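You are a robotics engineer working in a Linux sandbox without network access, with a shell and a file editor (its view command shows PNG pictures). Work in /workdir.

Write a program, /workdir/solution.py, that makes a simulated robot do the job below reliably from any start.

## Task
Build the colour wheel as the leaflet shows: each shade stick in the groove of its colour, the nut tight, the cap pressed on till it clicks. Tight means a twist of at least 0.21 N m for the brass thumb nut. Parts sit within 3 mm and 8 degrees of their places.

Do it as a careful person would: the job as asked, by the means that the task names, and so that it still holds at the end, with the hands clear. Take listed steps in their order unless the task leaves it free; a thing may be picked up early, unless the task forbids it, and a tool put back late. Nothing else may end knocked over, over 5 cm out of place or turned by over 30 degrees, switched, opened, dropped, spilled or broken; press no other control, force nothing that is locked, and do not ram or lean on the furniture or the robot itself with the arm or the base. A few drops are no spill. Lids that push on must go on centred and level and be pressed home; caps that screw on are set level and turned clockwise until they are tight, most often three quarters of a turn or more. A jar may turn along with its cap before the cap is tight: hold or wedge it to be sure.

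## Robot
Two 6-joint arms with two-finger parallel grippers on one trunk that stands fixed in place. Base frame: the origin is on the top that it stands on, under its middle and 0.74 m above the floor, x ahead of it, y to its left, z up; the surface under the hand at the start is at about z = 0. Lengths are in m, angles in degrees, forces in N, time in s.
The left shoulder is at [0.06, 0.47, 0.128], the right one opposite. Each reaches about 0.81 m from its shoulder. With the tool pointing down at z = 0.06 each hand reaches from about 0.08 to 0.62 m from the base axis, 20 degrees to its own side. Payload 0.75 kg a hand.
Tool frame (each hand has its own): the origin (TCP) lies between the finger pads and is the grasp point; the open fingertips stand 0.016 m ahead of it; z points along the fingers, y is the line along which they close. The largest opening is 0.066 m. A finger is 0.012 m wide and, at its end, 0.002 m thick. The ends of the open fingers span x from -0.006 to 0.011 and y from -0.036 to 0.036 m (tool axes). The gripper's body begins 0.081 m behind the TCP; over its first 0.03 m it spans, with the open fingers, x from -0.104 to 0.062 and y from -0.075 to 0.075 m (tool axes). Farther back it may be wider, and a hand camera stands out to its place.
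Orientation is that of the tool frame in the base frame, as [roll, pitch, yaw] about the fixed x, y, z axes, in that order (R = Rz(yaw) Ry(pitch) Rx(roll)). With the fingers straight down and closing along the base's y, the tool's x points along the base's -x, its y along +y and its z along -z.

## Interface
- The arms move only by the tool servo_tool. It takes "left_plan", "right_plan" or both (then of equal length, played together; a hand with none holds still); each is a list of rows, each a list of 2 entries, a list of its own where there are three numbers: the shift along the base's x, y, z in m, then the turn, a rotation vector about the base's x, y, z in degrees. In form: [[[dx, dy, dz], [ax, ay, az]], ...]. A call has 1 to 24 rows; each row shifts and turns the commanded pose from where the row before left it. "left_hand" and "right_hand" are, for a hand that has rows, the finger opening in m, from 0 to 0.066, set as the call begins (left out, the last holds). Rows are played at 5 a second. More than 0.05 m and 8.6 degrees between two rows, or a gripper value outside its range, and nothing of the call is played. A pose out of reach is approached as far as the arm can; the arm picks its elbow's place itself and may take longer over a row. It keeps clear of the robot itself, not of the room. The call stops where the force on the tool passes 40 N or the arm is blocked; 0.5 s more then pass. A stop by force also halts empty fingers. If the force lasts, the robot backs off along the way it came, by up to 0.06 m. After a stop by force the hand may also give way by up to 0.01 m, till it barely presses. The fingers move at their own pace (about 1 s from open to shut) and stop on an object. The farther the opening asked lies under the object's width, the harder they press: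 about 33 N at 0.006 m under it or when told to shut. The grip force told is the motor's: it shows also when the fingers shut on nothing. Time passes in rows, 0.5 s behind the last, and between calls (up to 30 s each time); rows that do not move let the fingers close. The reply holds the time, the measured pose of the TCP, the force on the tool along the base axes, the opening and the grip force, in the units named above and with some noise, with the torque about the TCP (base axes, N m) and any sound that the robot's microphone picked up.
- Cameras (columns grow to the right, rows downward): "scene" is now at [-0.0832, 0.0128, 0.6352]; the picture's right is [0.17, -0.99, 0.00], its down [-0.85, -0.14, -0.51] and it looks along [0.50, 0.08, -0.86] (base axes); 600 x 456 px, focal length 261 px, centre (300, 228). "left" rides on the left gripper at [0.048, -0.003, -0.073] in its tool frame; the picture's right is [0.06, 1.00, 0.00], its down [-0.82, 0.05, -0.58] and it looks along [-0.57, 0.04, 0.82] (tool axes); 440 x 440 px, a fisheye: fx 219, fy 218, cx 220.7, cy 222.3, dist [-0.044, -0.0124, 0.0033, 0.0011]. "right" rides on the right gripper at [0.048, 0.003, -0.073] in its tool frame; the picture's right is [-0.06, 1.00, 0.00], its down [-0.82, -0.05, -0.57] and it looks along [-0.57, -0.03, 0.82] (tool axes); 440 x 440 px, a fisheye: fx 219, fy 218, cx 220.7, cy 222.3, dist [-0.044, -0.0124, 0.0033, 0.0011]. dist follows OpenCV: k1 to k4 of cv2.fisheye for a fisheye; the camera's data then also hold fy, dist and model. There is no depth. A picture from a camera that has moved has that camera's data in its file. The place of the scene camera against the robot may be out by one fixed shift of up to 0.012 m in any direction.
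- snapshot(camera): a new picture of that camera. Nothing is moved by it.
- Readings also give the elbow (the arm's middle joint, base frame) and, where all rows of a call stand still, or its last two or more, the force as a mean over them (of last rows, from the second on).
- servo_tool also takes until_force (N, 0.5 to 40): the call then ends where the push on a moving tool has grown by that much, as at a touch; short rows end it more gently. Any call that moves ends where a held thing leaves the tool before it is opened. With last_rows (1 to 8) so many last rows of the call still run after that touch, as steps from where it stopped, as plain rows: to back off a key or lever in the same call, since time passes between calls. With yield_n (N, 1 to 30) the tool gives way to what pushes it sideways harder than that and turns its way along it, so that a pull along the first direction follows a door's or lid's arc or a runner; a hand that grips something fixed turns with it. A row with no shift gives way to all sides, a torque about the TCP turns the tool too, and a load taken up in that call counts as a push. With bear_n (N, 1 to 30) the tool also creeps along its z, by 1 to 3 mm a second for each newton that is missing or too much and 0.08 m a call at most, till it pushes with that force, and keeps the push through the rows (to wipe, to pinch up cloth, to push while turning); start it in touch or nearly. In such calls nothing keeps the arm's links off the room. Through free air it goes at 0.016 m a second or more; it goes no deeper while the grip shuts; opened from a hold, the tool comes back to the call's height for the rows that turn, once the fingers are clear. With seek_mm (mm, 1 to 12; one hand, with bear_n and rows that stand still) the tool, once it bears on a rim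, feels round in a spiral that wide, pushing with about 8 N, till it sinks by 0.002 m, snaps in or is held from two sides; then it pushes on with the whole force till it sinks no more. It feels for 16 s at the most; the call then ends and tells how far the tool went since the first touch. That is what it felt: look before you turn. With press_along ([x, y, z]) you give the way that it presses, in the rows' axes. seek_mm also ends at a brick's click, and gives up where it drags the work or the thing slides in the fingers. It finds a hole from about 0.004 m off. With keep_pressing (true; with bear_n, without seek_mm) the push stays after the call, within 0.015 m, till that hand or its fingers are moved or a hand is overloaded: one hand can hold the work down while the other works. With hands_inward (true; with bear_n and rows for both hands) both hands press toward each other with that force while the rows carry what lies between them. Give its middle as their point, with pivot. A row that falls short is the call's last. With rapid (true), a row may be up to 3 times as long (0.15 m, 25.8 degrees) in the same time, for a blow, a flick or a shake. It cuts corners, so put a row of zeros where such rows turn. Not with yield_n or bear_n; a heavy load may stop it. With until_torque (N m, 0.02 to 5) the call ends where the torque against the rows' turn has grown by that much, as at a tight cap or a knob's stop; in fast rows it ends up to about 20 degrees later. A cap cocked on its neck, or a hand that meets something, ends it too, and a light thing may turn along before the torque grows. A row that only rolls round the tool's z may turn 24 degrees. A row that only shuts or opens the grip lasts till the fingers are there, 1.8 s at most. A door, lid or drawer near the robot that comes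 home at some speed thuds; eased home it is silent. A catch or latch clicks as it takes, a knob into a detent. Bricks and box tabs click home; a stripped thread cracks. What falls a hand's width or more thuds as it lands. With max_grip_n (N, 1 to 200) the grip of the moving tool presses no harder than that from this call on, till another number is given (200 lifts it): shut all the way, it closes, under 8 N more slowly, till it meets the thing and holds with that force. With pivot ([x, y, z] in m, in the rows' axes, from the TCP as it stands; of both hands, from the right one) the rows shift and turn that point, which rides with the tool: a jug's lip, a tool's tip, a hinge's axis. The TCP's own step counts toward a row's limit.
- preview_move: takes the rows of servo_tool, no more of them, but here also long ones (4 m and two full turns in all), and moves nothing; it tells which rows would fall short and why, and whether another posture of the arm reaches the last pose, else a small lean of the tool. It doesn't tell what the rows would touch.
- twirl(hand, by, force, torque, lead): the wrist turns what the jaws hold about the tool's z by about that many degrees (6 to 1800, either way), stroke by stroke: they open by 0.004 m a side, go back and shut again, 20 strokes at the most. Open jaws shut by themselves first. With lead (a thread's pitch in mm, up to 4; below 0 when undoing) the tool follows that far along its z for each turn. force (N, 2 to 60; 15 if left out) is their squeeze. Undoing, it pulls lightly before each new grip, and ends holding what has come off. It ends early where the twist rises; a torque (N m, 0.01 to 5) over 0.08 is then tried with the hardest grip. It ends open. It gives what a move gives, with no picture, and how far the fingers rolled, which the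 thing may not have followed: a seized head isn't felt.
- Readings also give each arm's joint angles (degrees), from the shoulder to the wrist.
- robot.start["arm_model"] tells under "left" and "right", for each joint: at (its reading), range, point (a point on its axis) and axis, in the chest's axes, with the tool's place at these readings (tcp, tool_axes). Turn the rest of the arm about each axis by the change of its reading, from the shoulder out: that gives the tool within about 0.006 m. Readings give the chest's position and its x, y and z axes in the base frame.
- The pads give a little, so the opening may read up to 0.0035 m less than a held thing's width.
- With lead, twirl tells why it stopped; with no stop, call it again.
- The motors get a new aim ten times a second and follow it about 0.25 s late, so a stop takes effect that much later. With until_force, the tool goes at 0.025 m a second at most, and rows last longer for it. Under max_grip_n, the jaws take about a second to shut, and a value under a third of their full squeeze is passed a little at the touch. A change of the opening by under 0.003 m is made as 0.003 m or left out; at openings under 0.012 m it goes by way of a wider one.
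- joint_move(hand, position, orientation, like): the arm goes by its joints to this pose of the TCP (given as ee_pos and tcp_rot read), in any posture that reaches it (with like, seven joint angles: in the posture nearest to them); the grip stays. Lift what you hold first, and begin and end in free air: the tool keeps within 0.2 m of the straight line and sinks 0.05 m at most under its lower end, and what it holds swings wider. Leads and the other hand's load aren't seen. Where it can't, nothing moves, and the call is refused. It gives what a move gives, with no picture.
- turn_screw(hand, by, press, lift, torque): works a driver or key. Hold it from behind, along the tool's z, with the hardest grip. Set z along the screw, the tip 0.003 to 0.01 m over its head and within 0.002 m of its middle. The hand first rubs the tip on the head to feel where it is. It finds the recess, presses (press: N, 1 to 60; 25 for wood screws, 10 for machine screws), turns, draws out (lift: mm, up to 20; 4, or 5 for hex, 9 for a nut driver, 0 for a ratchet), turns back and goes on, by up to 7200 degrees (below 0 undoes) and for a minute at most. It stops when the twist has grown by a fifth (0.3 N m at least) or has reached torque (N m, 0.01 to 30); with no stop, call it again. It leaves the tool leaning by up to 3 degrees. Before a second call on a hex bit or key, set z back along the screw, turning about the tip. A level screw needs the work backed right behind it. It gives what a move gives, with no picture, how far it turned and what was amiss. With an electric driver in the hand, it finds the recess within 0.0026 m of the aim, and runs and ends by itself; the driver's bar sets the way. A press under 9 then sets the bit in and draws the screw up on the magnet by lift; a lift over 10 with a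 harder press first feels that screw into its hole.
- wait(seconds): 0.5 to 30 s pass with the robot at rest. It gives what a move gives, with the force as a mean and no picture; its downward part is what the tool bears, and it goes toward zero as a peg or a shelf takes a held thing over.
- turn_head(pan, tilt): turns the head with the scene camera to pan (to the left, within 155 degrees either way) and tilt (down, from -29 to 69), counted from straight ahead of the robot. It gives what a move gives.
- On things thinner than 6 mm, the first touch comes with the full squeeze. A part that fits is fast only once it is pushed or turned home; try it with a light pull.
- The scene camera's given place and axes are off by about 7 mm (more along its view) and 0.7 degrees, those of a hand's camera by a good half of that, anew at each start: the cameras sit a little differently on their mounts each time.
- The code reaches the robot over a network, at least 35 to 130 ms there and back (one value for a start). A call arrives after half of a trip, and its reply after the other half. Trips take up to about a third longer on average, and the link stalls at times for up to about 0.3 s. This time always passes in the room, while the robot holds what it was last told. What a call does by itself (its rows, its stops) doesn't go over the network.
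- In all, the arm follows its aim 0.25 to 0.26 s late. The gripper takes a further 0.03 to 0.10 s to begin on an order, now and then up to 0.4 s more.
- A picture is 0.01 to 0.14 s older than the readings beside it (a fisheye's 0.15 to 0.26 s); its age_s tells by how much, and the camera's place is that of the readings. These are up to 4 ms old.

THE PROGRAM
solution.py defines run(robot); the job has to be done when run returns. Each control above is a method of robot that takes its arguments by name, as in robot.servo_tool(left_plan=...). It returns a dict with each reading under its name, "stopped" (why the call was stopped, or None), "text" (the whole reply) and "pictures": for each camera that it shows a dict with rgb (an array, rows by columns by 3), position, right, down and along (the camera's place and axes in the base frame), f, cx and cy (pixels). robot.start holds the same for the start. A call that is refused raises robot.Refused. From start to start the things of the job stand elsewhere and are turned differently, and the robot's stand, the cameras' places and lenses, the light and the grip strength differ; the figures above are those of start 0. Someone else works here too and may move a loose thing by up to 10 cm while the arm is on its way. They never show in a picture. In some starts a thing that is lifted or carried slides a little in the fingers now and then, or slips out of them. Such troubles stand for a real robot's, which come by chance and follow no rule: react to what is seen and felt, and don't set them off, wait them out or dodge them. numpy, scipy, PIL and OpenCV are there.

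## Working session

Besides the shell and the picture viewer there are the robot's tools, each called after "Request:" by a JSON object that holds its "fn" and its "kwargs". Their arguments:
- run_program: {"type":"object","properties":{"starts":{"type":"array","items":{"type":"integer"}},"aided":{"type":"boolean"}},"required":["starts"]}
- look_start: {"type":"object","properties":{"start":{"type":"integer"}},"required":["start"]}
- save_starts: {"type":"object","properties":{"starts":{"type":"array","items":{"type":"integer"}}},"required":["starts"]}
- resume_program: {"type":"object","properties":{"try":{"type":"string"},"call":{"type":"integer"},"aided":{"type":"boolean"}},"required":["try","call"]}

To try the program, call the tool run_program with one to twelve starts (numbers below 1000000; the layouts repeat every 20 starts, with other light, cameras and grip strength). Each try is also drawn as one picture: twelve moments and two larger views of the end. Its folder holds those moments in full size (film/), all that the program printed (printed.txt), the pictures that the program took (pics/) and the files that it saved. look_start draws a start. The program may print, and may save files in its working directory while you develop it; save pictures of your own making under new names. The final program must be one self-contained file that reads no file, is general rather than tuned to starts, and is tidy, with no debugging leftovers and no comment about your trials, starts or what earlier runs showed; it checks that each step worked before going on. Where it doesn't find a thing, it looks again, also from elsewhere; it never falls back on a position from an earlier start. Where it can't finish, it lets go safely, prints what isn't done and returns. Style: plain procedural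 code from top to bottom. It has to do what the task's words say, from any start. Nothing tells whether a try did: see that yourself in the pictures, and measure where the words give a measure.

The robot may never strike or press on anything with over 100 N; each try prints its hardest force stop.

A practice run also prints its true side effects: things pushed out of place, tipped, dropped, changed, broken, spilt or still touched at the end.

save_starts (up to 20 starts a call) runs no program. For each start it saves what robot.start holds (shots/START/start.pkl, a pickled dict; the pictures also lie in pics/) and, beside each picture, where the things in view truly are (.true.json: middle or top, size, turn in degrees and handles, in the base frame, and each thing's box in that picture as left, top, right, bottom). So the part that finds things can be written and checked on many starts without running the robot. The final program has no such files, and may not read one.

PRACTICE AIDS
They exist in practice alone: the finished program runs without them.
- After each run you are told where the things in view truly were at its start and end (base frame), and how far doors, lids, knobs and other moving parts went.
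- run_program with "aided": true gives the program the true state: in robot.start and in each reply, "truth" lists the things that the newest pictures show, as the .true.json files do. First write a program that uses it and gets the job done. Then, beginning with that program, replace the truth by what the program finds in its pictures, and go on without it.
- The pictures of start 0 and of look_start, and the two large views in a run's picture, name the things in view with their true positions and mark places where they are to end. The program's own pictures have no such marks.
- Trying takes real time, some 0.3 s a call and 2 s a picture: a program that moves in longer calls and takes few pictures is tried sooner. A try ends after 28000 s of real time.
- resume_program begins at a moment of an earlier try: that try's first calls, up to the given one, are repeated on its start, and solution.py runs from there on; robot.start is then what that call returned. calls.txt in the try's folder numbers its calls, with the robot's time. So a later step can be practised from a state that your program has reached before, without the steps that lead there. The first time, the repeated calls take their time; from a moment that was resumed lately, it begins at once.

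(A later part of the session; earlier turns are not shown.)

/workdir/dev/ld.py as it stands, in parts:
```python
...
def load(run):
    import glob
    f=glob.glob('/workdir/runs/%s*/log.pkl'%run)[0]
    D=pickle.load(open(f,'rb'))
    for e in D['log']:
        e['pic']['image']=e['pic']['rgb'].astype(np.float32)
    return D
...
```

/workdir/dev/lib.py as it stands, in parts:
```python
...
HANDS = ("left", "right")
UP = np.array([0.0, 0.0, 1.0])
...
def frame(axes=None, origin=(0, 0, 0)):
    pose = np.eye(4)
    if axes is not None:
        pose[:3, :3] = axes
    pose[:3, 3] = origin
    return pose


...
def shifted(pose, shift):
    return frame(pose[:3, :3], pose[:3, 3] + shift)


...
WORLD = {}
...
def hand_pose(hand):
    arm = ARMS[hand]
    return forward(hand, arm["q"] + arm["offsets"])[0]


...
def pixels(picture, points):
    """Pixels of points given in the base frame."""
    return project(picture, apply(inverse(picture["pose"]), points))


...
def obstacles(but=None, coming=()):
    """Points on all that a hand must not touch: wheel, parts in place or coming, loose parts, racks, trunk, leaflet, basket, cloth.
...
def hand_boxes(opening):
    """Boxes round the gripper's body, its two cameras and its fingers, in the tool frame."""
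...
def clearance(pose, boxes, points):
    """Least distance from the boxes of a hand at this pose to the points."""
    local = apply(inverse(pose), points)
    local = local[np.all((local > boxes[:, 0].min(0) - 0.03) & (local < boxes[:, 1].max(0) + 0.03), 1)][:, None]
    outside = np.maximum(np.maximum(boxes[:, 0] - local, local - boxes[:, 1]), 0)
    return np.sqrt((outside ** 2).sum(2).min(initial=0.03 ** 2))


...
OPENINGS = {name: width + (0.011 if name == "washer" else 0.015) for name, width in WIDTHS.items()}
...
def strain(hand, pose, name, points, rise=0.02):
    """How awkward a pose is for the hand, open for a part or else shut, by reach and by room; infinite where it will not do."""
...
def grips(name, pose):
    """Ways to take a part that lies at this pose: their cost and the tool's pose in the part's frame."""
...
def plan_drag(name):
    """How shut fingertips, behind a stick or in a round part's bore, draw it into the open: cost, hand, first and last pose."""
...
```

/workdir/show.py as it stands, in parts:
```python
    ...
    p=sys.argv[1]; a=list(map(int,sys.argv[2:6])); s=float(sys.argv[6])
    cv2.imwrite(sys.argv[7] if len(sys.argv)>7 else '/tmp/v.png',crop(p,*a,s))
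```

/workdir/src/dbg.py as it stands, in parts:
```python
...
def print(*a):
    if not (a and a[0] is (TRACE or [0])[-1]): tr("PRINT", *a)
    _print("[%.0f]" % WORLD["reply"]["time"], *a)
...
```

Request:
{"fn": "run_program", "kwargs": {"starts": [603,604,607,610,613,614,615,616,618,619,622]}}

```text
start 603: the program ran to its end; ended at 994 s after 715 calls; force stops 0; side effects: none; picture: runs/068_start603/film.png
truly, at the start (base frame, m): wheel stand middle [0.283, -0.021, 0.071], turned 86.0 degrees; red shade stick middle [0.287, 0.25, 0.019], turned 90.0 degrees; orange shade stick middle [0.331, -0.23, 0.019], turned -90.0 degrees; yellow shade stick middle [0.155, 0.25, 0.019], turned 90.0 degrees; green shade stick middle [0.199, -0.23, 0.019], turned -90.0 degrees; teal shade stick middle [0.375, 0.25, 0.019], turned 90.0 degrees; blue shade stick middle [0.243, -0.23, 0.019], turned -90.0 degrees; purple shade stick middle [0.199, 0.25, 0.019], turned 90.0 degrees; pink shade stick middle [0.375, -0.23, 0.019], turned -90.0 degrees; brown shade stick middle [0.155, -0.23, 0.019], turned -90.0 degrees; black shade stick middle [0.331, 0.25, 0.019], turned 90.0 degrees; grey shade stick middle [0.287, -0.23, 0.019], turned -90.0 degrees; white shade stick middle [0.243, 0.25, 0.019], turned 90.0 degrees; black wheel cover middle [0.326, 0.129, 0.019], turned -8.0 degrees; pink grip sleeve middle [0.362, -0.155, 0.026], turned 178.0 degrees; wide washer middle [0.265, -0.14, 0.017], turned -90.0 degrees
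truly, at the end (base frame, m): wheel stand middle [0.284, -0.02, 0.071], turned 86.0 degrees; red shade stick middle [0.217, -0.015, 0.048], turned 176.0 degrees; orange shade stick middle [0.229, 0.017, 0.048], turned 146.0 degrees; yellow shade stick middle [0.255, 0.039, 0.048], turned 116.0 degrees; green shade stick middle [0.289, 0.045, 0.048], turned 86.0 degrees; teal shade stick middle [0.321, 0.034, 0.048], turned 56.0 degrees; blue shade stick middle [0.343, 0.008, 0.048], turned 26.0 degrees; purple shade stick middle [0.35, -0.025, 0.048], turned -3.0 degrees; pink shade stick middle [0.339, -0.058, 0.048], turned -34.0 degrees; brown shade stick middle [0.313, -0.081, 0.048], turned -64.0 degrees; black shade stick middle [0.279, -0.086, 0.048], turned -94.0 degrees; grey shade stick middle [0.246, -0.075, 0.048], turned -124.0 degrees; white shade stick middle [0.224, -0.049, 0.048], turned -154.0 degrees; black wheel cover middle [0.284, -0.02, 0.059], turned 75.0 degrees; pink grip sleeve middle [0.283, -0.021, 0.088], turned -134.0 degrees; wide washer middle [0.284, -0.02, 0.107], turned -59.0 degrees
[930] The nut took a twist of 0.29 N m.
[988] The wheel is built: the sticks lie in their grooves, the nut is tight and the cap has clicked.

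start 604: the program ran to its end; ended at 1120 s after 777 calls; force stops 0; side effects: none; picture: runs/068_start604/film.png
truly, at the start (base frame, m): wheel stand middle [0.234, 0.044, 0.071], turned -3.0 degrees; red shade stick middle [0.337, 0.25, 0.019], turned 90.0 degrees; orange shade stick middle [0.381, -0.229, 0.019], turned -90.0 degrees; yellow shade stick middle [0.205, 0.25, 0.019], turned 90.0 degrees; green shade stick middle [0.249, -0.229, 0.019], turned -90.0 degrees; teal shade stick middle [0.425, 0.25, 0.019], turned 90.0 degrees; blue shade stick middle [0.293, -0.229, 0.019], turned -90.0 degrees; purple shade stick middle [0.249, 0.25, 0.019], turned 90.0 degrees; pink shade stick middle [0.425, -0.229, 0.019], turned -90.0 degrees; brown shade stick middle [0.205, -0.229, 0.019], turned -90.0 degrees; black shade stick middle [0.381, 0.25, 0.019], turned 90.0 degrees; grey shade stick middle [0.337, -0.229, 0.019], turned -90.0 degrees; white shade stick middle [0.293, 0.25, 0.019], turned 90.0 degrees; black wheel cover middle [0.408, 0.134, 0.019], turned -20.0 degrees; pink grip sleeve middle [0.429, 0.037, 0.026], turned -41.0 degrees; wide washer middle [0.315, -0.14, 0.017], turned -90.0 degrees
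truly, at the end (base frame, m): wheel stand middle [0.235, 0.043, 0.071], turned -4.0 degrees; red shade stick middle [0.241, 0.11, 0.048], turned 86.0 degrees; orange shade stick middle [0.273, 0.098, 0.048], turned 56.0 degrees; yellow shade stick middle [0.295, 0.071, 0.048], turned 26.0 degrees; green shade stick middle [0.301, 0.037, 0.048], turned -4.0 degrees; teal shade stick middle [0.29, 0.005, 0.048], turned -34.0 degrees; blue shade stick middle [0.263, -0.017, 0.048], turned -64.0 degrees; purple shade stick middle [0.23, -0.023, 0.048], turned -95.0 degrees; pink shade stick middle [0.197, -0.012, 0.048], turned -124.0 degrees; brown shade stick middle [0.175, 0.014, 0.048], turned -154.0 degrees; black shade stick middle [0.169, 0.048, 0.048], turned 176.0 degrees; grey shade stick middle [0.181, 0.081, 0.048], turned 146.0 degrees; white shade stick middle [0.207, 0.103, 0.048], turned 114.0 degrees; black wheel cover middle [0.235, 0.043, 0.059], turned -57.0 degrees; pink grip sleeve middle [0.235, 0.043, 0.088], turned -45.0 degrees; wide washer middle [0.235, 0.043, 0.107], turned -36.0 degrees
[1038] The nut took a twist of 0.36 N m.
[1112] The wheel is built: the sticks lie in their grooves, the nut is tight and the cap has clicked.

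start 607: the program ran to its end; ended at 1058 s after 758 calls; force stops 0; side effects: none; picture: runs/068_start607/film.png
truly, at the start (base frame, m): wheel stand middle [0.193, 0.003, 0.071], turned 75.0 degrees; red shade stick middle [0.337, 0.25, 0.019], turned 90.0 degrees; orange shade stick middle [0.381, -0.229, 0.019], turned -90.0 degrees; yellow shade stick middle [0.205, 0.25, 0.019], turned 90.0 degrees; green shade stick middle [0.249, -0.229, 0.019], turned -90.0 degrees; teal shade stick middle [0.425, 0.25, 0.019], turned 90.0 degrees; blue shade stick middle [0.293, -0.229, 0.019], turned -90.0 degrees; purple shade stick middle [0.249, 0.25, 0.019], turned 90.0 degrees; pink shade stick middle [0.425, -0.229, 0.019], turned -90.0 degrees; brown shade stick middle [0.205, -0.229, 0.019], turned -90.0 degrees; black shade stick middle [0.381, 0.25, 0.019], turned 90.0 degrees; grey shade stick middle [0.337, -0.229, 0.019], turned -90.0 degrees; white shade stick middle [0.293, 0.25, 0.019], turned 90.0 degrees; black wheel cover middle [0.392, 0.061, 0.019], turned 30.0 degrees; pink grip sleeve middle [0.361, -0.095, 0.026], turned 68.0 degrees; wide washer middle [0.315, -0.14, 0.017], turned -90.0 degrees
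truly, at the end (base frame, m): wheel stand middle [0.194, 0.002, 0.071], turned 74.0 degrees; red shade stick middle [0.13, 0.021, 0.048], turned 164.0 degrees; orange shade stick middle [0.148, 0.05, 0.048], turned 134.0 degrees; yellow shade stick middle [0.178, 0.067, 0.048], turned 104.0 degrees; green shade stick middle [0.212, 0.066, 0.048], turned 74.0 degrees; teal shade stick middle [0.242, 0.048, 0.048], turned 44.0 degrees; blue shade stick middle [0.258, 0.018, 0.048], turned 14.0 degrees; purple shade stick middle [0.257, -0.016, 0.048], turned -16.0 degrees; pink shade stick middle [0.24, -0.045, 0.048], turned -46.0 degrees; brown shade stick middle [0.21, -0.062, 0.048], turned -75.0 degrees; black shade stick middle [0.175, -0.061, 0.048], turned -106.0 degrees; grey shade stick middle [0.146, -0.044, 0.048], turned -136.0 degrees; white shade stick middle [0.13, -0.013, 0.048], turned -166.0 degrees; black wheel cover middle [0.194, 0.002, 0.059], turned -48.0 degrees; pink grip sleeve middle [0.194, 0.002, 0.088], turned 80.0 degrees; brass thumb nut middle [0.194, 0.002, 0.116], turned -84.0 degrees
[1000] The nut took a twist of 0.31 N m.
[1051] The wheel is built: the sticks lie in their grooves, the nut is tight and the cap has clicked.

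start 610: the program ran to its end; ended at 1105 s after 783 calls; force stops 0; side effects: none; picture: runs/068_start610/film.png
truly, at the start (base frame, m): wheel stand middle [0.267, -0.024, 0.071], turned 158.0 degrees; red shade stick middle [0.387, 0.2, 0.019], turned 90.0 degrees; orange shade stick middle [0.431, -0.28, 0.019], turned -90.0 degrees; yellow shade stick middle [0.255, 0.2, 0.019], turned 90.0 degrees; green shade stick middle [0.299, -0.28, 0.019], turned -90.0 degrees; teal shade stick middle [0.475, 0.2, 0.019], turned 90.0 degrees; blue shade stick middle [0.343, -0.28, 0.019], turned -90.0 degrees; purple shade stick middle [0.299, 0.2, 0.019], turned 90.0 degrees; pink shade stick middle [0.475, -0.28, 0.019], turned -90.0 degrees; brown shade stick middle [0.255, -0.28, 0.019], turned -90.0 degrees; black shade stick middle [0.431, 0.2, 0.019], turned 90.0 degrees; grey shade stick middle [0.387, -0.28, 0.019], turned -90.0 degrees; white shade stick middle [0.343, 0.2, 0.019], turned 90.0 degrees; black wheel cover middle [0.435, 0.095, 0.019], turned -90.0 degrees; pink grip sleeve middle [0.472, 0.024, 0.026], turned 103.0 degrees; wide washer middle [0.365, -0.19, 0.017], turned -90.0 degrees
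truly, at the end (base frame, m): wheel stand middle [0.267, -0.022, 0.071], turned 157.0 degrees; red shade stick middle [0.241, -0.084, 0.048], turned -113.0 degrees; orange shade stick middle [0.214, -0.063, 0.048], turned -143.0 degrees; yellow shade stick middle [0.201, -0.03, 0.048], turned -173.0 degrees; green shade stick middle [0.205, 0.004, 0.048], turned 157.0 degrees; teal shade stick middle [0.227, 0.03, 0.048], turned 127.0 degrees; blue shade stick middle [0.258, 0.043, 0.048], turned 97.0 degrees; purple shade stick middle [0.293, 0.039, 0.048], turned 67.0 degrees; pink shade stick middle [0.321, 0.017, 0.048], turned 37.0 degrees; brown shade stick middle [0.333, -0.015, 0.048], turned 7.0 degrees; black shade stick middle [0.328, -0.048, 0.048], turned -22.0 degrees; grey shade stick middle [0.306, -0.076, 0.048], turned -54.0 degrees; white shade stick middle [0.275, -0.089, 0.048], turned -83.0 degrees; black wheel cover middle [0.267, -0.022, 0.06], turned 127.0 degrees; pink grip sleeve middle [0.267, -0.023, 0.088], turned 83.0 degrees; wide washer middle [0.267, -0.022, 0.107], turned -23.0 degrees
[763] Trouble with the nut: the nut is not where it was.
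[1046] The nut took a twist of 0.35 N m.
[1098] The wheel is built: the sticks lie in their grooves, the nut is tight and the cap has clicked.

start 613: the program ran to its end; ended at 1875 s after 1085 calls; force stops 0; side effects: none; picture: runs/068_start613/film.png
truly, at the start (base frame, m): wheel stand middle [0.27, 0.002, 0.071], turned -91.0 degrees; red shade stick middle [0.295, 0.253, 0.019], turned 89.0 degrees; orange shade stick middle [0.333, -0.227, 0.019], turned -91.0 degrees; yellow shade stick middle [0.163, 0.255, 0.019], turned 89.0 degrees; green shade stick middle [0.201, -0.225, 0.019], turned -91.0 degrees; teal shade stick middle [0.383, 0.252, 0.019], turned 89.0 degrees; blue shade stick middle [0.245, -0.225, 0.019], turned -91.0 degrees; purple shade stick middle [0.207, 0.254, 0.019], turned 89.0 degrees; pink shade stick middle [0.377, -0.227, 0.019], turned -91.0 degrees; brown shade stick middle [0.157, -0.224, 0.019], turned -91.0 degrees; black shade stick middle [0.339, 0.252, 0.019], turned 89.0 degrees; grey shade stick middle [0.289, -0.226, 0.019], turned -91.0 degrees; white shade stick middle [0.251, 0.253, 0.019], turned 89.0 degrees; black wheel cover middle [0.342, 0.148, 0.019], turned -91.0 degrees; pink grip sleeve middle [0.338, -0.122, 0.026], turned 47.0 degrees; wide washer middle [0.268, -0.136, 0.017], turned -91.0 degrees
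truly, at the end (base frame, m): wheel stand middle [0.27, 0.002, 0.071], turned -91.0 degrees; red shade stick middle [0.337, 0.001, 0.048], turned -1.0 degrees; orange shade stick middle [0.327, -0.033, 0.048], turned -31.0 degrees; yellow shade stick middle [0.303, -0.056, 0.048], turned -59.0 degrees; green shade stick middle [0.269, -0.064, 0.048], turned -91.0 degrees; teal shade stick middle [0.236, -0.055, 0.048], turned -121.0 degrees; blue shade stick middle [0.212, -0.031, 0.048], turned -150.0 degrees; purple shade stick middle [0.203, 0.003, 0.048], turned 179.0 degrees; pink shade stick middle [0.213, 0.036, 0.048], turned 149.0 degrees; brown shade stick middle [0.238, 0.06, 0.048], turned 119.0 degrees; black shade stick middle [0.271, 0.068, 0.048], turned 89.0 degrees; grey shade stick middle [0.304, 0.059, 0.048], turned 60.0 degrees; white shade stick middle [0.328, 0.034, 0.048], turned 30.0 degrees; black wheel cover middle [0.27, 0.002, 0.06], turned -32.0 degrees; pink grip sleeve middle [0.27, 0.002, 0.088], turned 17.0 degrees; wide washer middle [0.269, 0.003, 0.132], turned -158.0 degrees
[649] Trouble with the washer: the washer is not in the fingers as it should be.
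[726] Trouble with the washer: the washer is not in the fingers as it should be.
[746] Trouble with the washer: no hand reaches the washer.
[764] Trouble with the washer: no hand reaches the washer.
[1025] Trouble with the washer: the washer is not to be found.
[1282] Trouble with the washer: the washer is not to be found.
[1573] Trouble with the washer: the washer is not to be found.
[1869] Trouble with the washer: the washer is not to be found.
[1869] Stopped: the washer could not be put in its place. Not done: washer, nut, cap.

start 614: the program ran to its end; ended at 1266 s after 889 calls; force stops 0; side effects: none; picture: runs/068_start614/film.png
truly, at the start (base frame, m): wheel stand middle [0.332, -0.012, 0.071], turned -78.0 degrees; red shade stick middle [0.337, 0.25, 0.019], turned 90.0 degrees; orange shade stick middle [0.381, -0.229, 0.019], turned -90.0 degrees; yellow shade stick middle [0.205, 0.25, 0.019], turned 90.0 degrees; green shade stick middle [0.249, -0.229, 0.019], turned -90.0 degrees; teal shade stick middle [0.425, 0.25, 0.019], turned 90.0 degrees; blue shade stick middle [0.293, -0.229, 0.019], turned -90.0 degrees; purple shade stick middle [0.249, 0.25, 0.019], turned 90.0 degrees; pink shade stick middle [0.425, -0.229, 0.019], turned -90.0 degrees; brown shade stick middle [0.205, -0.229, 0.019], turned -90.0 degrees; black shade stick middle [0.381, 0.25, 0.019], turned 90.0 degrees; grey shade stick middle [0.337, -0.229, 0.019], turned -90.0 degrees; white shade stick middle [0.293, 0.25, 0.019], turned 90.0 degrees; black wheel cover middle [0.385, 0.145, 0.019], turned -90.0 degrees; pink grip sleeve middle [0.473, -0.086, 0.019], turned 102.0 degrees; wide washer middle [0.315, -0.14, 0.017], turned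 -90.0 degrees
truly, at the end (base frame, m): wheel stand middle [0.331, -0.01, 0.071], turned -80.0 degrees; red shade stick middle [0.397, 0.002, 0.048], turned 11.0 degrees; orange shade stick middle [0.393, -0.033, 0.048], turned -20.0 degrees; yellow shade stick middle [0.373, -0.061, 0.048], turned -51.0 degrees; green shade stick middle [0.342, -0.075, 0.048], turned -81.0 degrees; teal shade stick middle [0.308, -0.072, 0.048], turned -110.0 degrees; blue shade stick middle [0.28, -0.051, 0.048], turned -141.0 degrees; purple shade stick middle [0.265, -0.02, 0.048], turned -171.0 degrees; pink shade stick middle [0.269, 0.013, 0.048], turned 160.0 degrees; brown shade stick middle [0.29, 0.042, 0.048], turned 129.0 degrees; black shade stick middle [0.321, 0.056, 0.048], turned 100.0 degrees; grey shade stick middle [0.355, 0.053, 0.048], turned 70.0 degrees; white shade stick middle [0.383, 0.032, 0.048], turned 40.0 degrees; black wheel cover middle [0.331, -0.01, 0.059], turned -82.0 degrees; pink grip sleeve middle [0.331, -0.009, 0.088], turned 121.0 degrees; wide washer middle [0.331, -0.009, 0.107], turned 90.0 degrees
[1144] The nut took a twist of 0.34 N m.
[1260] The wheel is built: the sticks lie in their grooves, the nut is tight and the cap has clicked.

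start 615: the program ran to its end; ended at 1198 s after 841 calls; force stops 0; side effects: none; picture: runs/068_start615/film.png
truly, at the start (base frame, m): wheel stand middle [0.315, -0.002, 0.071], turned -90.0 degrees; red shade stick middle [0.337, 0.25, 0.019], turned 90.0 degrees; orange shade stick middle [0.381, -0.23, 0.019], turned -90.0 degrees; yellow shade stick middle [0.205, 0.25, 0.019], turned 90.0 degrees; green shade stick middle [0.249, -0.23, 0.019], turned -90.0 degrees; teal shade stick middle [0.425, 0.25, 0.019], turned 90.0 degrees; blue shade stick middle [0.293, -0.23, 0.019], turned -90.0 degrees; purple shade stick middle [0.249, 0.25, 0.019], turned 90.0 degrees; pink shade stick middle [0.425, -0.23, 0.019], turned -90.0 degrees; brown shade stick middle [0.205, -0.23, 0.019], turned -90.0 degrees; black shade stick middle [0.381, 0.25, 0.019], turned 90.0 degrees; grey shade stick middle [0.337, -0.23, 0.019], turned -90.0 degrees; white shade stick middle [0.293, 0.25, 0.019], turned 90.0 degrees; black wheel cover middle [0.385, 0.145, 0.019], turned -90.0 degrees; pink grip sleeve middle [0.444, -0.101, 0.026], turned -91.0 degrees; wide washer middle [0.315, -0.14, 0.017], turned -90.0 degrees
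truly, at the end (base frame, m): wheel stand middle [0.317, -0.004, 0.071], turned -101.0 degrees; red shade stick middle [0.382, -0.018, 0.048], turned -11.0 degrees; orange shade stick middle [0.367, -0.048, 0.048], turned -41.0 degrees; yellow shade stick middle [0.338, -0.067, 0.048], turned -71.0 degrees; green shade stick middle [0.304, -0.069, 0.048], turned -101.0 degrees; teal shade stick middle [0.273, -0.054, 0.048], turned -131.0 degrees; blue shade stick middle [0.254, -0.025, 0.048], turned -161.0 degrees; purple shade stick middle [0.252, 0.009, 0.048], turned 169.0 degrees; pink shade stick middle [0.267, 0.04, 0.048], turned 139.0 degrees; brown shade stick middle [0.296, 0.058, 0.048], turned 110.0 degrees; black shade stick middle [0.33, 0.06, 0.048], turned 79.0 degrees; grey shade stick middle [0.361, 0.045, 0.048], turned 49.0 degrees; white shade stick middle [0.38, 0.016, 0.048], turned 19.0 degrees; black wheel cover middle [0.317, -0.005, 0.059], turned 136.0 degrees; pink grip sleeve middle [0.317, -0.004, 0.088], turned -115.0 degrees; wide washer middle [0.317, -0.004, 0.107], turned -68.0 degrees
[186] Trouble with the yellow stick: the yellow stick is not where it was.
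[1124] The nut took a twist of 0.44 N m.
[1192] The wheel is built: the sticks lie in their grooves, the nut is tight and the cap has clicked.

start 616: the program ran to its end; ended at 1094 s after 760 calls; force stops 0; side effects: none; picture: runs/068_start616/film.png
truly, at the start (base frame, m): wheel stand middle [0.265, -0.002, 0.071], turned -90.0 degrees; red shade stick middle [0.287, 0.25, 0.019], turned 90.0 degrees; orange shade stick middle [0.331, -0.229, 0.019], turned -90.0 degrees; yellow shade stick middle [0.155, 0.25, 0.019], turned 90.0 degrees; green shade stick middle [0.199, -0.229, 0.019], turned -90.0 degrees; teal shade stick middle [0.375, 0.25, 0.019], turned 90.0 degrees; blue shade stick middle [0.243, -0.229, 0.019], turned -90.0 degrees; purple shade stick middle [0.199, 0.25, 0.019], turned 90.0 degrees; pink shade stick middle [0.375, -0.229, 0.019], turned -90.0 degrees; brown shade stick middle [0.155, -0.229, 0.019], turned -90.0 degrees; black shade stick middle [0.331, 0.25, 0.019], turned 90.0 degrees; grey shade stick middle [0.287, -0.229, 0.019], turned -90.0 degrees; white shade stick middle [0.243, 0.25, 0.019], turned 90.0 degrees; black wheel cover middle [0.335, 0.145, 0.019], turned -90.0 degrees; pink grip sleeve middle [0.372, -0.101, 0.026], turned -80.0 degrees; wide washer middle [0.265, -0.14, 0.017], turned -90.0 degrees
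truly, at the end (base frame, m): wheel stand middle [0.265, -0.001, 0.071], turned -91.0 degrees; red shade stick middle [0.332, -0.003, 0.048], turned -1.0 degrees; orange shade stick middle [0.323, -0.036, 0.048], turned -31.0 degrees; yellow shade stick middle [0.297, -0.059, 0.048], turned -61.0 degrees; green shade stick middle [0.264, -0.068, 0.048], turned -91.0 degrees; teal shade stick middle [0.231, -0.058, 0.048], turned -121.0 degrees; blue shade stick middle [0.207, -0.034, 0.048], turned -151.0 degrees; purple shade stick middle [0.199, 0.0, 0.048], turned 179.0 degrees; pink shade stick middle [0.208, 0.033, 0.048], turned 149.0 degrees; brown shade stick middle [0.233, 0.056, 0.048], turned 119.0 degrees; black shade stick middle [0.267, 0.065, 0.048], turned 89.0 degrees; grey shade stick middle [0.206, 0.118, 0.01], turned -58.0 degrees; white shade stick middle [0.324, 0.031, 0.048], turned 29.0 degrees; black wheel cover middle [0.265, -0.001, 0.059], turned 36.0 degrees; pink grip sleeve middle [0.265, -0.001, 0.088], turned -51.0 degrees; wide washer middle [0.265, -0.002, 0.107], turned -37.0 degrees
[1015] The nut took a twist of 0.31 N m.
[1087] Stopped: not all sticks are seen in their grooves under the cover. Not done: grey stick.

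start 618: the program ran to its end; ended at 1055 s after 772 calls; force stops 0; side effects: none; picture: runs/068_start618/film.png
truly, at the start (base frame, m): wheel stand middle [0.252, -0.034, 0.071], turned -69.0 degrees; red shade stick middle [0.387, 0.2, 0.019], turned 90.0 degrees; orange shade stick middle [0.431, -0.279, 0.019], turned -90.0 degrees; yellow shade stick middle [0.255, 0.2, 0.019], turned 90.0 degrees; green shade stick middle [0.299, -0.279, 0.019], turned -90.0 degrees; teal shade stick middle [0.475, 0.2, 0.019], turned 90.0 degrees; blue shade stick middle [0.343, -0.279, 0.019], turned -90.0 degrees; purple shade stick middle [0.299, 0.2, 0.019], turned 90.0 degrees; pink shade stick middle [0.475, -0.279, 0.019], turned -90.0 degrees; brown shade stick middle [0.255, -0.279, 0.019], turned -90.0 degrees; black shade stick middle [0.431, 0.2, 0.019], turned 90.0 degrees; grey shade stick middle [0.387, -0.279, 0.019], turned -90.0 degrees; white shade stick middle [0.343, 0.2, 0.019], turned 90.0 degrees; black wheel cover middle [0.469, -0.004, 0.019], turned -100.0 degrees; pink grip sleeve middle [0.442, -0.097, 0.026], turned 139.0 degrees; wide washer middle [0.365, -0.19, 0.017], turned -90.0 degrees
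truly, at the end (base frame, m): wheel stand middle [0.249, -0.03, 0.071], turned -72.0 degrees; red shade stick middle [0.312, -0.009, 0.048], turned 18.0 degrees; orange shade stick middle [0.314, -0.044, 0.048], turned -12.0 degrees; yellow shade stick middle [0.298, -0.075, 0.048], turned -42.0 degrees; green shade stick middle [0.27, -0.093, 0.048], turned -72.0 degrees; teal shade stick middle [0.236, -0.095, 0.048], turned -101.0 degrees; blue shade stick middle [0.205, -0.079, 0.048], turned -132.0 degrees; purple shade stick middle [0.186, -0.05, 0.048], turned -162.0 degrees; pink shade stick middle [0.184, -0.016, 0.048], turned 168.0 degrees; brown shade stick middle [0.2, 0.014, 0.048], turned 138.0 degrees; black shade stick middle [0.228, 0.033, 0.048], turned 108.0 degrees; grey shade stick middle [0.263, 0.035, 0.048], turned 78.0 degrees; white shade stick middle [0.293, 0.019, 0.048], turned 48.0 degrees; black wheel cover middle [0.249, -0.03, 0.06], turned -82.0 degrees; pink grip sleeve middle [0.249, -0.03, 0.088], turned 178.0 degrees; wide washer middle [0.249, -0.03, 0.107], turned -12.0 degrees
[994] The nut took a twist of 0.37 N m.
[1048] The wheel is built: the sticks lie in their grooves, the nut is tight and the cap has clicked.

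start 619: the program ran to its end; ended at 1436 s after 931 calls; force stops 0; side effects: none; picture: runs/068_start619/film.png
truly, at the start (base frame, m): wheel stand middle [0.265, -0.052, 0.071], turned -90.0 degrees; red shade stick middle [0.287, 0.2, 0.019], turned 90.0 degrees; orange shade stick middle [0.331, -0.279, 0.019], turned -90.0 degrees; yellow shade stick middle [0.155, 0.2, 0.019], turned 90.0 degrees; green shade stick middle [0.199, -0.279, 0.019], turned -90.0 degrees; teal shade stick middle [0.375, 0.2, 0.019], turned 90.0 degrees; blue shade stick middle [0.243, -0.279, 0.019], turned -90.0 degrees; purple shade stick middle [0.199, 0.2, 0.019], turned 90.0 degrees; pink shade stick middle [0.375, -0.279, 0.019], turned -90.0 degrees; brown shade stick middle [0.155, -0.279, 0.019], turned -90.0 degrees; black shade stick middle [0.331, 0.2, 0.019], turned 90.0 degrees; grey shade stick middle [0.287, -0.279, 0.019], turned -90.0 degrees; white shade stick middle [0.243, 0.2, 0.019], turned 90.0 degrees; black wheel cover middle [0.335, 0.095, 0.019], turned -90.0 degrees; pink grip sleeve middle [0.4, -0.066, 0.026], turned -83.0 degrees; wide washer middle [0.265, -0.19, 0.017], turned -90.0 degrees
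truly, at the end (base frame, m): wheel stand middle [0.265, -0.05, 0.071], turned -91.0 degrees; red shade stick middle [0.332, -0.051, 0.048], turned -1.0 degrees; orange shade stick middle [0.323, -0.084, 0.048], turned -31.0 degrees; yellow shade stick middle [0.298, -0.108, 0.048], turned -61.0 degrees; green shade stick middle [0.265, -0.116, 0.048], turned -89.0 degrees; teal shade stick middle [0.232, -0.107, 0.048], turned -120.0 degrees; blue shade stick middle [0.208, -0.082, 0.048], turned -151.0 degrees; purple shade stick middle [0.199, -0.049, 0.048], turned 180.0 degrees; pink shade stick middle [0.209, -0.016, 0.048], turned 149.0 degrees; brown shade stick middle [0.233, 0.008, 0.048], turned 119.0 degrees; black shade stick middle [0.266, 0.017, 0.048], turned 89.0 degrees; grey shade stick middle [0.299, 0.007, 0.048], turned 59.0 degrees; white shade stick middle [0.323, -0.018, 0.048], turned 30.0 degrees; black wheel cover middle [0.266, -0.05, 0.059], turned 87.0 degrees; pink grip sleeve middle [0.265, -0.05, 0.088], turned -131.0 degrees; wide washer middle [0.266, -0.05, 0.107], turned -35.0 degrees
[744] Trouble with the washer: the washer is not seen in its place.
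[761] Trouble with the washer: the washer is not where it was.
[1050] Trouble with the washer: the washer is not to be found.
[1358] The nut took a twist of 0.41 N m.
[1428] The wheel is built: the sticks lie in their grooves, the nut is tight and the cap has clicked.

start 622: the program ran to its end; ended at 1176 s after 797 calls; force stops 0; side effects: none; picture: runs/068_start622/film.png
truly, at the start (base frame, m): wheel stand middle [0.365, -0.002, 0.071], turned -90.0 degrees; red shade stick middle [0.387, 0.25, 0.019], turned 90.0 degrees; orange shade stick middle [0.431, -0.23, 0.019], turned -90.0 degrees; yellow shade stick middle [0.255, 0.25, 0.019], turned 90.0 degrees; green shade stick middle [0.299, -0.23, 0.019], turned -90.0 degrees; teal shade stick middle [0.475, 0.25, 0.019], turned 90.0 degrees; blue shade stick middle [0.343, -0.23, 0.019], turned -90.0 degrees; purple shade stick middle [0.299, 0.25, 0.019], turned 90.0 degrees; pink shade stick middle [0.475, -0.23, 0.019], turned -90.0 degrees; brown shade stick middle [0.255, -0.23, 0.019], turned -90.0 degrees; black shade stick middle [0.431, 0.25, 0.019], turned 90.0 degrees; grey shade stick middle [0.387, -0.23, 0.019], turned -90.0 degrees; white shade stick middle [0.343, 0.25, 0.019], turned 90.0 degrees; black wheel cover middle [0.435, 0.145, 0.019], turned -90.0 degrees; pink grip sleeve middle [0.489, -0.051, 0.026], turned -26.0 degrees; wide washer middle [0.365, -0.14, 0.017], turned -90.0 degrees
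truly, at the end (base frame, m): wheel stand middle [0.365, -0.002, 0.071], turned -91.0 degrees; red shade stick middle [0.432, -0.004, 0.048], turned -1.0 degrees; orange shade stick middle [0.422, -0.037, 0.048], turned -31.0 degrees; yellow shade stick middle [0.397, -0.06, 0.048], turned -61.0 degrees; green shade stick middle [0.364, -0.068, 0.048], turned -92.0 degrees; teal shade stick middle [0.331, -0.06, 0.048], turned -120.0 degrees; blue shade stick middle [0.307, -0.035, 0.048], turned -150.0 degrees; purple shade stick middle [0.298, -0.002, 0.048], turned 180.0 degrees; pink shade stick middle [0.308, 0.032, 0.048], turned 149.0 degrees; brown shade stick middle [0.333, 0.056, 0.048], turned 118.0 degrees; black shade stick middle [0.366, 0.064, 0.048], turned 89.0 degrees; grey shade stick middle [0.4, 0.055, 0.048], turned 59.0 degrees; white shade stick middle [0.423, 0.03, 0.048], turned 30.0 degrees; black wheel cover middle [0.365, -0.003, 0.059], turned -93.0 degrees; pink grip sleeve middle [0.365, -0.003, 0.088], turned 1.0 degrees; brass thumb nut middle [0.365, -0.002, 0.116], turned -50.0 degrees
[800] Trouble with the nut: stopped in row 5 (left hand): the held thing left the tool.
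[1104] The nut took a twist of 0.34 N m.
[1166] The wheel is built: the sticks lie in their grooves, the nut is tight and the cap has clicked.
```

```bash
cd /workdir && cp -r src backup/src_068 && grep -n "grey\|BUILT" runs/068_start616/trace.txt | grep -v PLAN | cut -c1-150 | tail -32
```

```text
151:[110] BUILT red call 79
185:[138] BUILT orange call 103
219:[174] BUILT yellow call 128
253:[205] BUILT green call 154
289:[244] BUILT teal call 184
323:[282] BUILT blue call 210
360:[325] BUILT purple call 242
394:[363] BUILT pink call 269
429:[404] BUILT brown call 300
466:[440] BUILT black call 331
471:[449]    see grey [0.1 0.  0.6] [-0.3 -0.1  0.1] at [ 288.2 -195.1   20.1] [ -0.   -0.6 -90.2]
474:[451]    see grey [-0.1 -0.1  0.6] [-0.1 -0.5  0.1] at [ 288.1 -195.    20.7] [ -0.1  -0.5 -90.1]
478:[457]    see grey [-0.3  0.9  0.3] [ 0.6 -0.4  0. ] at [ 288.2 -193.8   37.5] [  0.5  -0.2 -89.8]
482:[465]    see grey [-0.1 -0.  -0.1] [ 0.5 -0.4 -0. ] at [284.9  28.2  72.2] [ 0.3 -7.3 59.8]
493:[479]    see grey [ 0. -0. -0.] [ 0.2 -0.1  0. ] at [285.7  28.5  60.2] [-0.4 -7.3 60.2]
499:[483]    see grey [ 0.  -0.1  0.4] [ 0.7  0.5 -0. ] at [286.   28.6  51.6] [ 0.5 -7.  60.2]
505:[486]    see grey [ 0.4 -0.3 -0.9] [ 0.1 -0.9 -0.1] at [286.5  28.7  50.1] [ 0.1 -1.3 60.1]
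506:[486]    misplaced grey [ 0.5  -0.87  0.88  0.06]
507:[486] BUILT grey call 370
542:[521] BUILT white call 398
577:[530]    see grey [ 0.7 -0.5  1. ] [-0.2  1.4  0.2] at [286.5  28.6  51.3] [-0.3  1.3 60. ]
578:[530]    misplaced grey [0.85 0.97 1.38 0.18]
636:[616] BUILT cover call 455
680:[667] BUILT sleeve call 493
735:[741] BUILT washer call 554
892:[1015] BUILT nut call 712
937:[1070] BUILT cap call 750
983:[1077]    see grey None at None
984:[1077]    misplaced grey [inf inf inf inf]
991:[1087]    see grey None at None
992:[1087]    misplaced grey [inf inf inf inf]
997:[1087] PRINT Stopped: not all sticks are seen in their grooves under the cover. Not done: grey stick.
```

```bash
cd /workdir && sed -n 581,680p runs/068_start616/trace.txt | grep -v "PLAN\|step err\| see " | cut -c1-150 | head -50; cat > /tmp/v.py <<'E'
import sys; sys.path.insert(0,'/workdir')
from dev.off import *
D=pickle.load(open('/workdir/runs/068_start616/log.pkl','rb'))
tiles=[]
idx=[i for i,e in enumerate(D['log']) if 528<e['time']<680]
for i in idx[:15]:
    p=at(D,i); im=p['rgb'][...,::-1].copy()
    if p['rgb'].shape[1]!=440:
        c=pixels(p,WORLD['wheel'][:3,3]).astype(int); im=im[max(0,c[1]-90):c[1]+90,max(0,c[0]-110):c[0]+70]
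    t=cv2.resize(im,(280,280),interpolation=cv2.INTER_AREA)
    cv2.putText(t,'%d %s %.0f'%(i,D['log'][i]['camera'],D['log'][i]['time']),(3,14),0,.5,(0,255,255),1); tiles.append(t)
tiles+=[tiles[0]*0]*(-len(tiles)%5)
cv2.imwrite('/tmp/v.png',np.vstack([np.hstack(tiles[k:k+5]) for k in range(0,len(tiles),5)]))
E
python3 /tmp/v.py
```

```text
[530]    misplaced white [ 1.73 -1.87  1.16  0.21]
[535]   travel right [ 240. -340.  230.] [180.   0. 180.] err [-0.4 -0.5 -0.5] [-0.1  0.2  0.1] F [ 2.7  2.5 -4.1]
[539]   travel left [355.8 137.2  67.7] [180.    0.  130.9] err [ 0.4  0.8 -0.4] [-0.2 -0.3 -0.2] F [ 1.5 -2.   5.2]
[539] look 107 left call 405
[539]    anyhow cover [356.  138.7  10. ] [ 0.2 -0.2 -0. ] 0.13 True
[539]   INSPECT cover [340. 147.   8.] [0. 0. 0.] False
[545]   travel left [240. 340. 230.] [180.   0. 180.] err [-1.5  1.9 -0.8] [ 0.  -0.   0.2] F [ 7.1 -6.1  3.9]
[545] look 108 scene call 408
[549]   travel left [315.3 113.4  97.1] [-180.     0.   124.9] err [-0.7  0.3  2.7] [-0.1 -0.1 -0.1] F [-6.9 10.9 -1.8]
[549] look 109 left call 410
[549]    anyhow cover [303.4 105.5  11. ] [-0.  -0.2  0. ] 0.72 True
[549]   INSPECT cover [304. 120.   8.] [0. 0. 0.] True
[558]   travel left [305.  111.5  68.8] [-180.  -30. -105.] err [-0.7  0.6  0.5] [0. 0. 0.] F [ 1.9 -1.7  5.3]
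[558] look 110 left call 413
[560] look 111 left call 416
[570]    fingers 0.0 0.0314 16.8
[571] look 112 left call 423
[571]    held [-10.1   0.4  33.3] [-149.3    6.9 -102.4] in seat [ 39.4 101.2 -38.9] [-0.1 -0.8  0.1]
[590]   travel left [201.6 -18.9 184.5] [-179.4  -31.7   15.4] err [1.5 0.1 1.9] [-0.1 -0.2 -0. ] F [-1.  19.6 -5.1]
[590] look 113 left call 428
[590]    held [-9.7  0.7 33.6] [-149.8    6.1 -102.8] in seat [-58.7 -16.6  98.9] [ -0.4   0.7 120. ]
[590]    wheel [-0.   0.2  0.1] [-0.2  0.   0.1] 78
[593]   travel left [259.4  -2.2 184.8] [-178.8  -30.9   15.2] err [1.3 0.1 1.8] [ 0.1 -0.   0. ] F [  3.6 -23.4   4. ]
[593] look 114 left call 430
[593]    held [-9.7  0.6 33.6] [-149.5    5.8 -103. ] in seat [-1.2  0.4 98.7] [  0.6   0.7 120.1]
[599] look 115 left call 437
[599]    held [-9.8  0.6 33.8] [-149.8    6.2 -102.8] in seat [-0.2  0.2 89.5] [ -0.1  -0.5 120.2]
[601] look 116 left call 440
[601]    held [-9.8  0.7 33.7] [-149.7    6.1 -102.8] in seat [-0.7  0.8 81.5] [  0.3   0.3 120.1]
[614]    fingers 0.043 0.0428 0.0
[616] look 117 left call 455
[616]    wheel [ 0.2 -0.5  0.2] [-0.2 -0.   0.2] 104
[616]    misplaced cover [0.72 1.34 1.01 0.  ]
[616] BUILT cover call 455
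[627]   travel left [240. 340. 230.] [180.   0. 180.] err [-0.5  0.8  1.1] [0.1 0.3 0.1] F [ 6.5 -6.8  3.9]
[631]   travel right [383.5 -84.5  79.7] [-180.     0.  -100.4] err [ 2.1 -1.5 -0.2] [ 0.2 -0.   0.1] F [ -9.7 -12.9  -1.5]
[631] look 118 right call 459
[631]    anyhow sleeve [375.2 -99.8  10.6] [ 0.  -0.1 -0. ] 0.98 True
[631]   INSPECT sleeve [ 374.5 -100.5    8. ] [0. 0. 0.] True
[636]   travel right [376.6 -98.4  71.6] [-180.    0. -135.] err [ 0.4 -0.1 -1. ] [ 0.1 -0.1 -0.1] F [10.6 13.7  0.2]
[636] look 119 right call 462
[639] look 120 right call 465
[643]    fingers 0.0 0.0207 17.1
[644] look 121 right call 470
[644]    held [ 2.1 -0.5 25.9] [-180.     0.2 -135. ] in seat [107.6 -99.9 -48.1] [-0.1 -0.1  0.2]
[649]   travel right [268.    1.8 176.7] [-179.9   -0.1 -105.1] err [ 0.  -0.4  1.6] [-0.1 -0.1  0.2] F [ -6.5 -20.1  -7.8]
[649] look 122 right call 473
[649]    held [ 2.3 -0.5 26.1] [ 179.7   -0.  -135. ] in seat [-0.   0.3 76.6] [-0.3  0.3 29.8]
[649]    wheel [ 0.6  0.2 -0.1] [ 0. -0. -0.] 101
[649] look 123 right call 474
```

View /tmp/v.png

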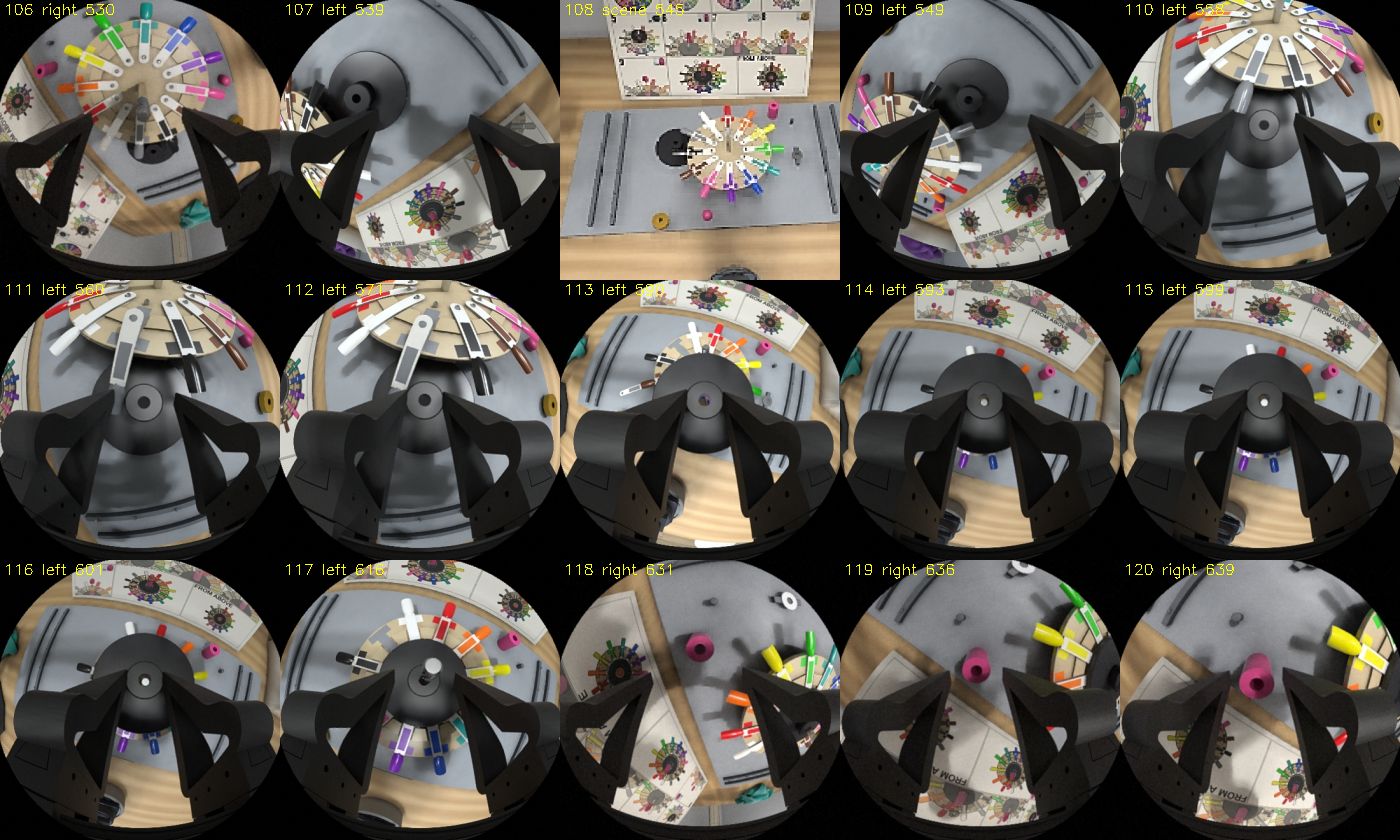

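```bash
cd /workdir && cat > /tmp/g.py <<'E'
import sys; sys.path.insert(0,'/workdir')
from dev.off import *
np.set_printoptions(precision=1,suppress=True,linewidth=200)
D=pickle.load(open('/workdir/runs/068_start616/log.pkl','rb'))
at(D,110); T=hand_pose('left'); print(WORLD['places'].keys())
WORLD['places']['cover']=frame(None,[0.3034,0.1055,0.011])
pts=obstacles('cover'); B=hand_boxes(OPENINGS['cover'])
print('room along descent',[round(clearance(shifted(T,-UP*z),B,pts)*1e3,1) for z in np.arange(0,0.036,0.005)])
pose=WORLD['places']['cover']
print('r',np.linalg.norm((pose-WORLD['wheel'])[:2,3]))
res=[]
for h in HANDS:
    for cost,g in grips('cover',pose):
        s=strain(h,pose@g,'cover',pts)
        if s<np.inf: res.append((cost+s,h,np.degrees(np.arccos(-g[2,2])).round(),[round(clearance(shifted(pose@g,UP*z),B,pts)*1e3,1) for z in np.arange(0,0.036,0.005)]))
for r in sorted(res,key=lambda r:r[0])[:8]: print(r)
print('roomiest'); 
for r in sorted(res,key=lambda r:-min(r[3]))[:5]: print(r)
d=plan_drag('cover'); print(d[0],d[1]); 
if d[1]: print(d[2][:3,3]*1e3,d[3][:3,3]*1e3,np.degrees(np.arccos(-d[2][2,2])),[round(clearance(shifted(d[2],UP*z),hand_boxes(0),pts)*1e3,1) for z in np.arange(0,0.036,0.005)])
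E
python3 /tmp/g.py; sed -n 590,612p runs/068_start616/trace.txt | cut -c1-150
```

```text
dict_keys(['sleeve', 'cap', 'nut', 'washer'])
room along descent [np.float64(6.7), np.float64(2.6), np.float64(1.1), np.float64(1.5), np.float64(1.2), np.float64(3.3), np.float64(2.7), np.float64(5.0)]
r 0.1114551956039535
(np.float64(6.5991286280245), 'left', np.float64(30.0), [np.float64(5.1), np.float64(2.9), np.float64(3.3), np.float64(0.8), np.float64(1.3), np.float64(0.2), np.float64(3.0), np.float64(7.3)])
(np.float64(7.3529677863154), 'left', np.float64(30.0), [np.float64(3.5), np.float64(1.7), np.float64(2.7), np.float64(0.3), np.float64(1.6), np.float64(0.2), np.float64(3.0), np.float64(7.3)])
(np.float64(8.989139110188319), 'left', np.float64(40.0), [np.float64(6.0), np.float64(5.3), np.float64(3.8), np.float64(1.3), np.float64(1.2), np.float64(0.2), np.float64(3.7), np.float64(7.5)])
(np.float64(11.610990696556012), 'left', np.float64(50.0), [np.float64(9.1), np.float64(8.2), np.float64(4.3), np.float64(3.4), np.float64(0.6), np.float64(0.8), np.float64(4.0), np.float64(7.2)])
(np.float64(12.969414400978703), 'left', np.float64(50.0), [np.float64(3.7), np.float64(3.4), np.float64(0.7), np.float64(0.6), np.float64(2.1), np.float64(3.1), np.float64(3.1), np.float64(4.1)])
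(np.float64(13.004285274778917), 'left', np.float64(50.0), [np.float64(4.1), np.float64(3.5), np.float64(0.6), np.float64(0.0), np.float64(0.0), np.float64(0.0), np.float64(0.0), np.float64(2.7)])
roomiest
(np.float64(11.610990696556012), 'left', np.float64(50.0), [np.float64(9.1), np.float64(8.2), np.float64(4.3), np.float64(3.4), np.float64(0.6), np.float64(0.8), np.float64(4.0), np.float64(7.2)])
(np.float64(12.969414400978703), 'left', np.float64(50.0), [np.float64(3.7), np.float64(3.4), np.float64(0.7), np.float64(0.6), np.float64(2.1), np.float64(3.1), np.float64(3.1), np.float64(4.1)])
(np.float64(7.3529677863154), 'left', np.float64(30.0), [np.float64(3.5), np.float64(1.7), np.float64(2.7), np.float64(0.3), np.float64(1.6), np.float64(0.2), np.float64(3.0), np.float64(7.3)])
(np.float64(6.5991286280245), 'left', np.float64(30.0), [np.float64(5.1), np.float64(2.9), np.float64(3.3), np.float64(0.8), np.float64(1.3), np.float64(0.2), np.float64(3.0), np.float64(7.3)])
(np.float64(8.989139110188319), 'left', np.float64(40.0), [np.float64(6.0), np.float64(5.3), np.float64(3.8), np.float64(1.3), np.float64(1.2), np.float64(0.2), np.float64(3.7), np.float64(7.5)])
-8.44537890990148 left
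[306. 107.  49.] [306. 157.  49.] 0.0 [np.float64(8.7), np.float64(11.1), np.float64(11.2), np.float64(12.8), np.float64(13.9), np.float64(15.5), np.float64(18.4), np.float64(22.1)]
[549] look 109 left call 410
[549]    anyhow cover [303.4 105.5  11. ] [-0.  -0.2  0. ] 0.72 True
[549]   INSPECT cover [304. 120.   8.] [0. 0. 0.] True
[549] PLAN cover 7.2 0.3 left [ 1.6  6.  22.8] [-180.  -30. -105.]
[558]   travel left [305.  111.5  68.8] [-180.  -30. -105.] err [-0.7  0.6  0.5] [0. 0. 0.] F [ 1.9 -1.7  5.3]
[558] look 110 left call 413
[558]    see cover [-0.3 -0.1  0.1] [ 0.  -0.2 -0. ] at [303.1 105.4  11.1] [ 0.  -0.2 -0. ] share 0.66
[560]    step err [ 0.2 -0.4  0.9] [ 0. -0.  0.] F [ 1.3 -0.8  5.4]
[560] look 111 left call 416
[560]    see cover [-0.  -0.1 -0.3] [-0.2 -0.3  0. ] at [303.1 105.3  10.8] [-0.2 -0.3  0. ] share 0.69
[562]    step err [ -1.8   1.5 -10.4] [1.2 0.7 0.1] F [-2.1  7.  19.9]
[564]    step err [ -2.2   1.7 -12.2] [1.5 0.9 0.1] F [-1.7  7.7 22.7]
[570]    fingers 0.0 0.0314 16.8
[571] look 112 left call 423
[571]    see cover [ 4.5 -5.  -0.6] [-0.  -0.8  0. ] at [308.2 100.8  11.7] [-0.  -1.1 -0. ] share 0.68
[571]    held [-10.1   0.4  33.3] [-149.3    6.9 -102.4] in seat [ 39.4 101.2 -38.9] [-0.1 -0.8  0.1]
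[590]   travel left [201.6 -18.9 184.5] [-179.4  -31.7   15.4] err [1.5 0.1 1.9] [-0.1 -0.2 -0. ] F [-1.  19.6 -5.1]
[590] look 113 left call 428
[590]    see cover [-0.4 -0.3 -0. ] [-0.5  0.9 -0. ] at [209.1 -16.8 148.9] [ -0.7   0.8 119.8] share 0.84
[590]    held [-9.7  0.7 33.6] [-149.8    6.1 -102.8] in seat [-58.7 -16.6  98.9] [ -0.4   0.7 120. ]
[590]    wheel [-0.   0.2  0.1] [-0.2  0.   0.1] 78
[593]   travel left [259.4  -2.2 184.8] [-178.8  -30.9   15.2] err [1.3 0.1 1.8] [ 0.1 -0.   0. ] F [  3.6 -23.4   4. ]
[593] look 114 left call 430
```

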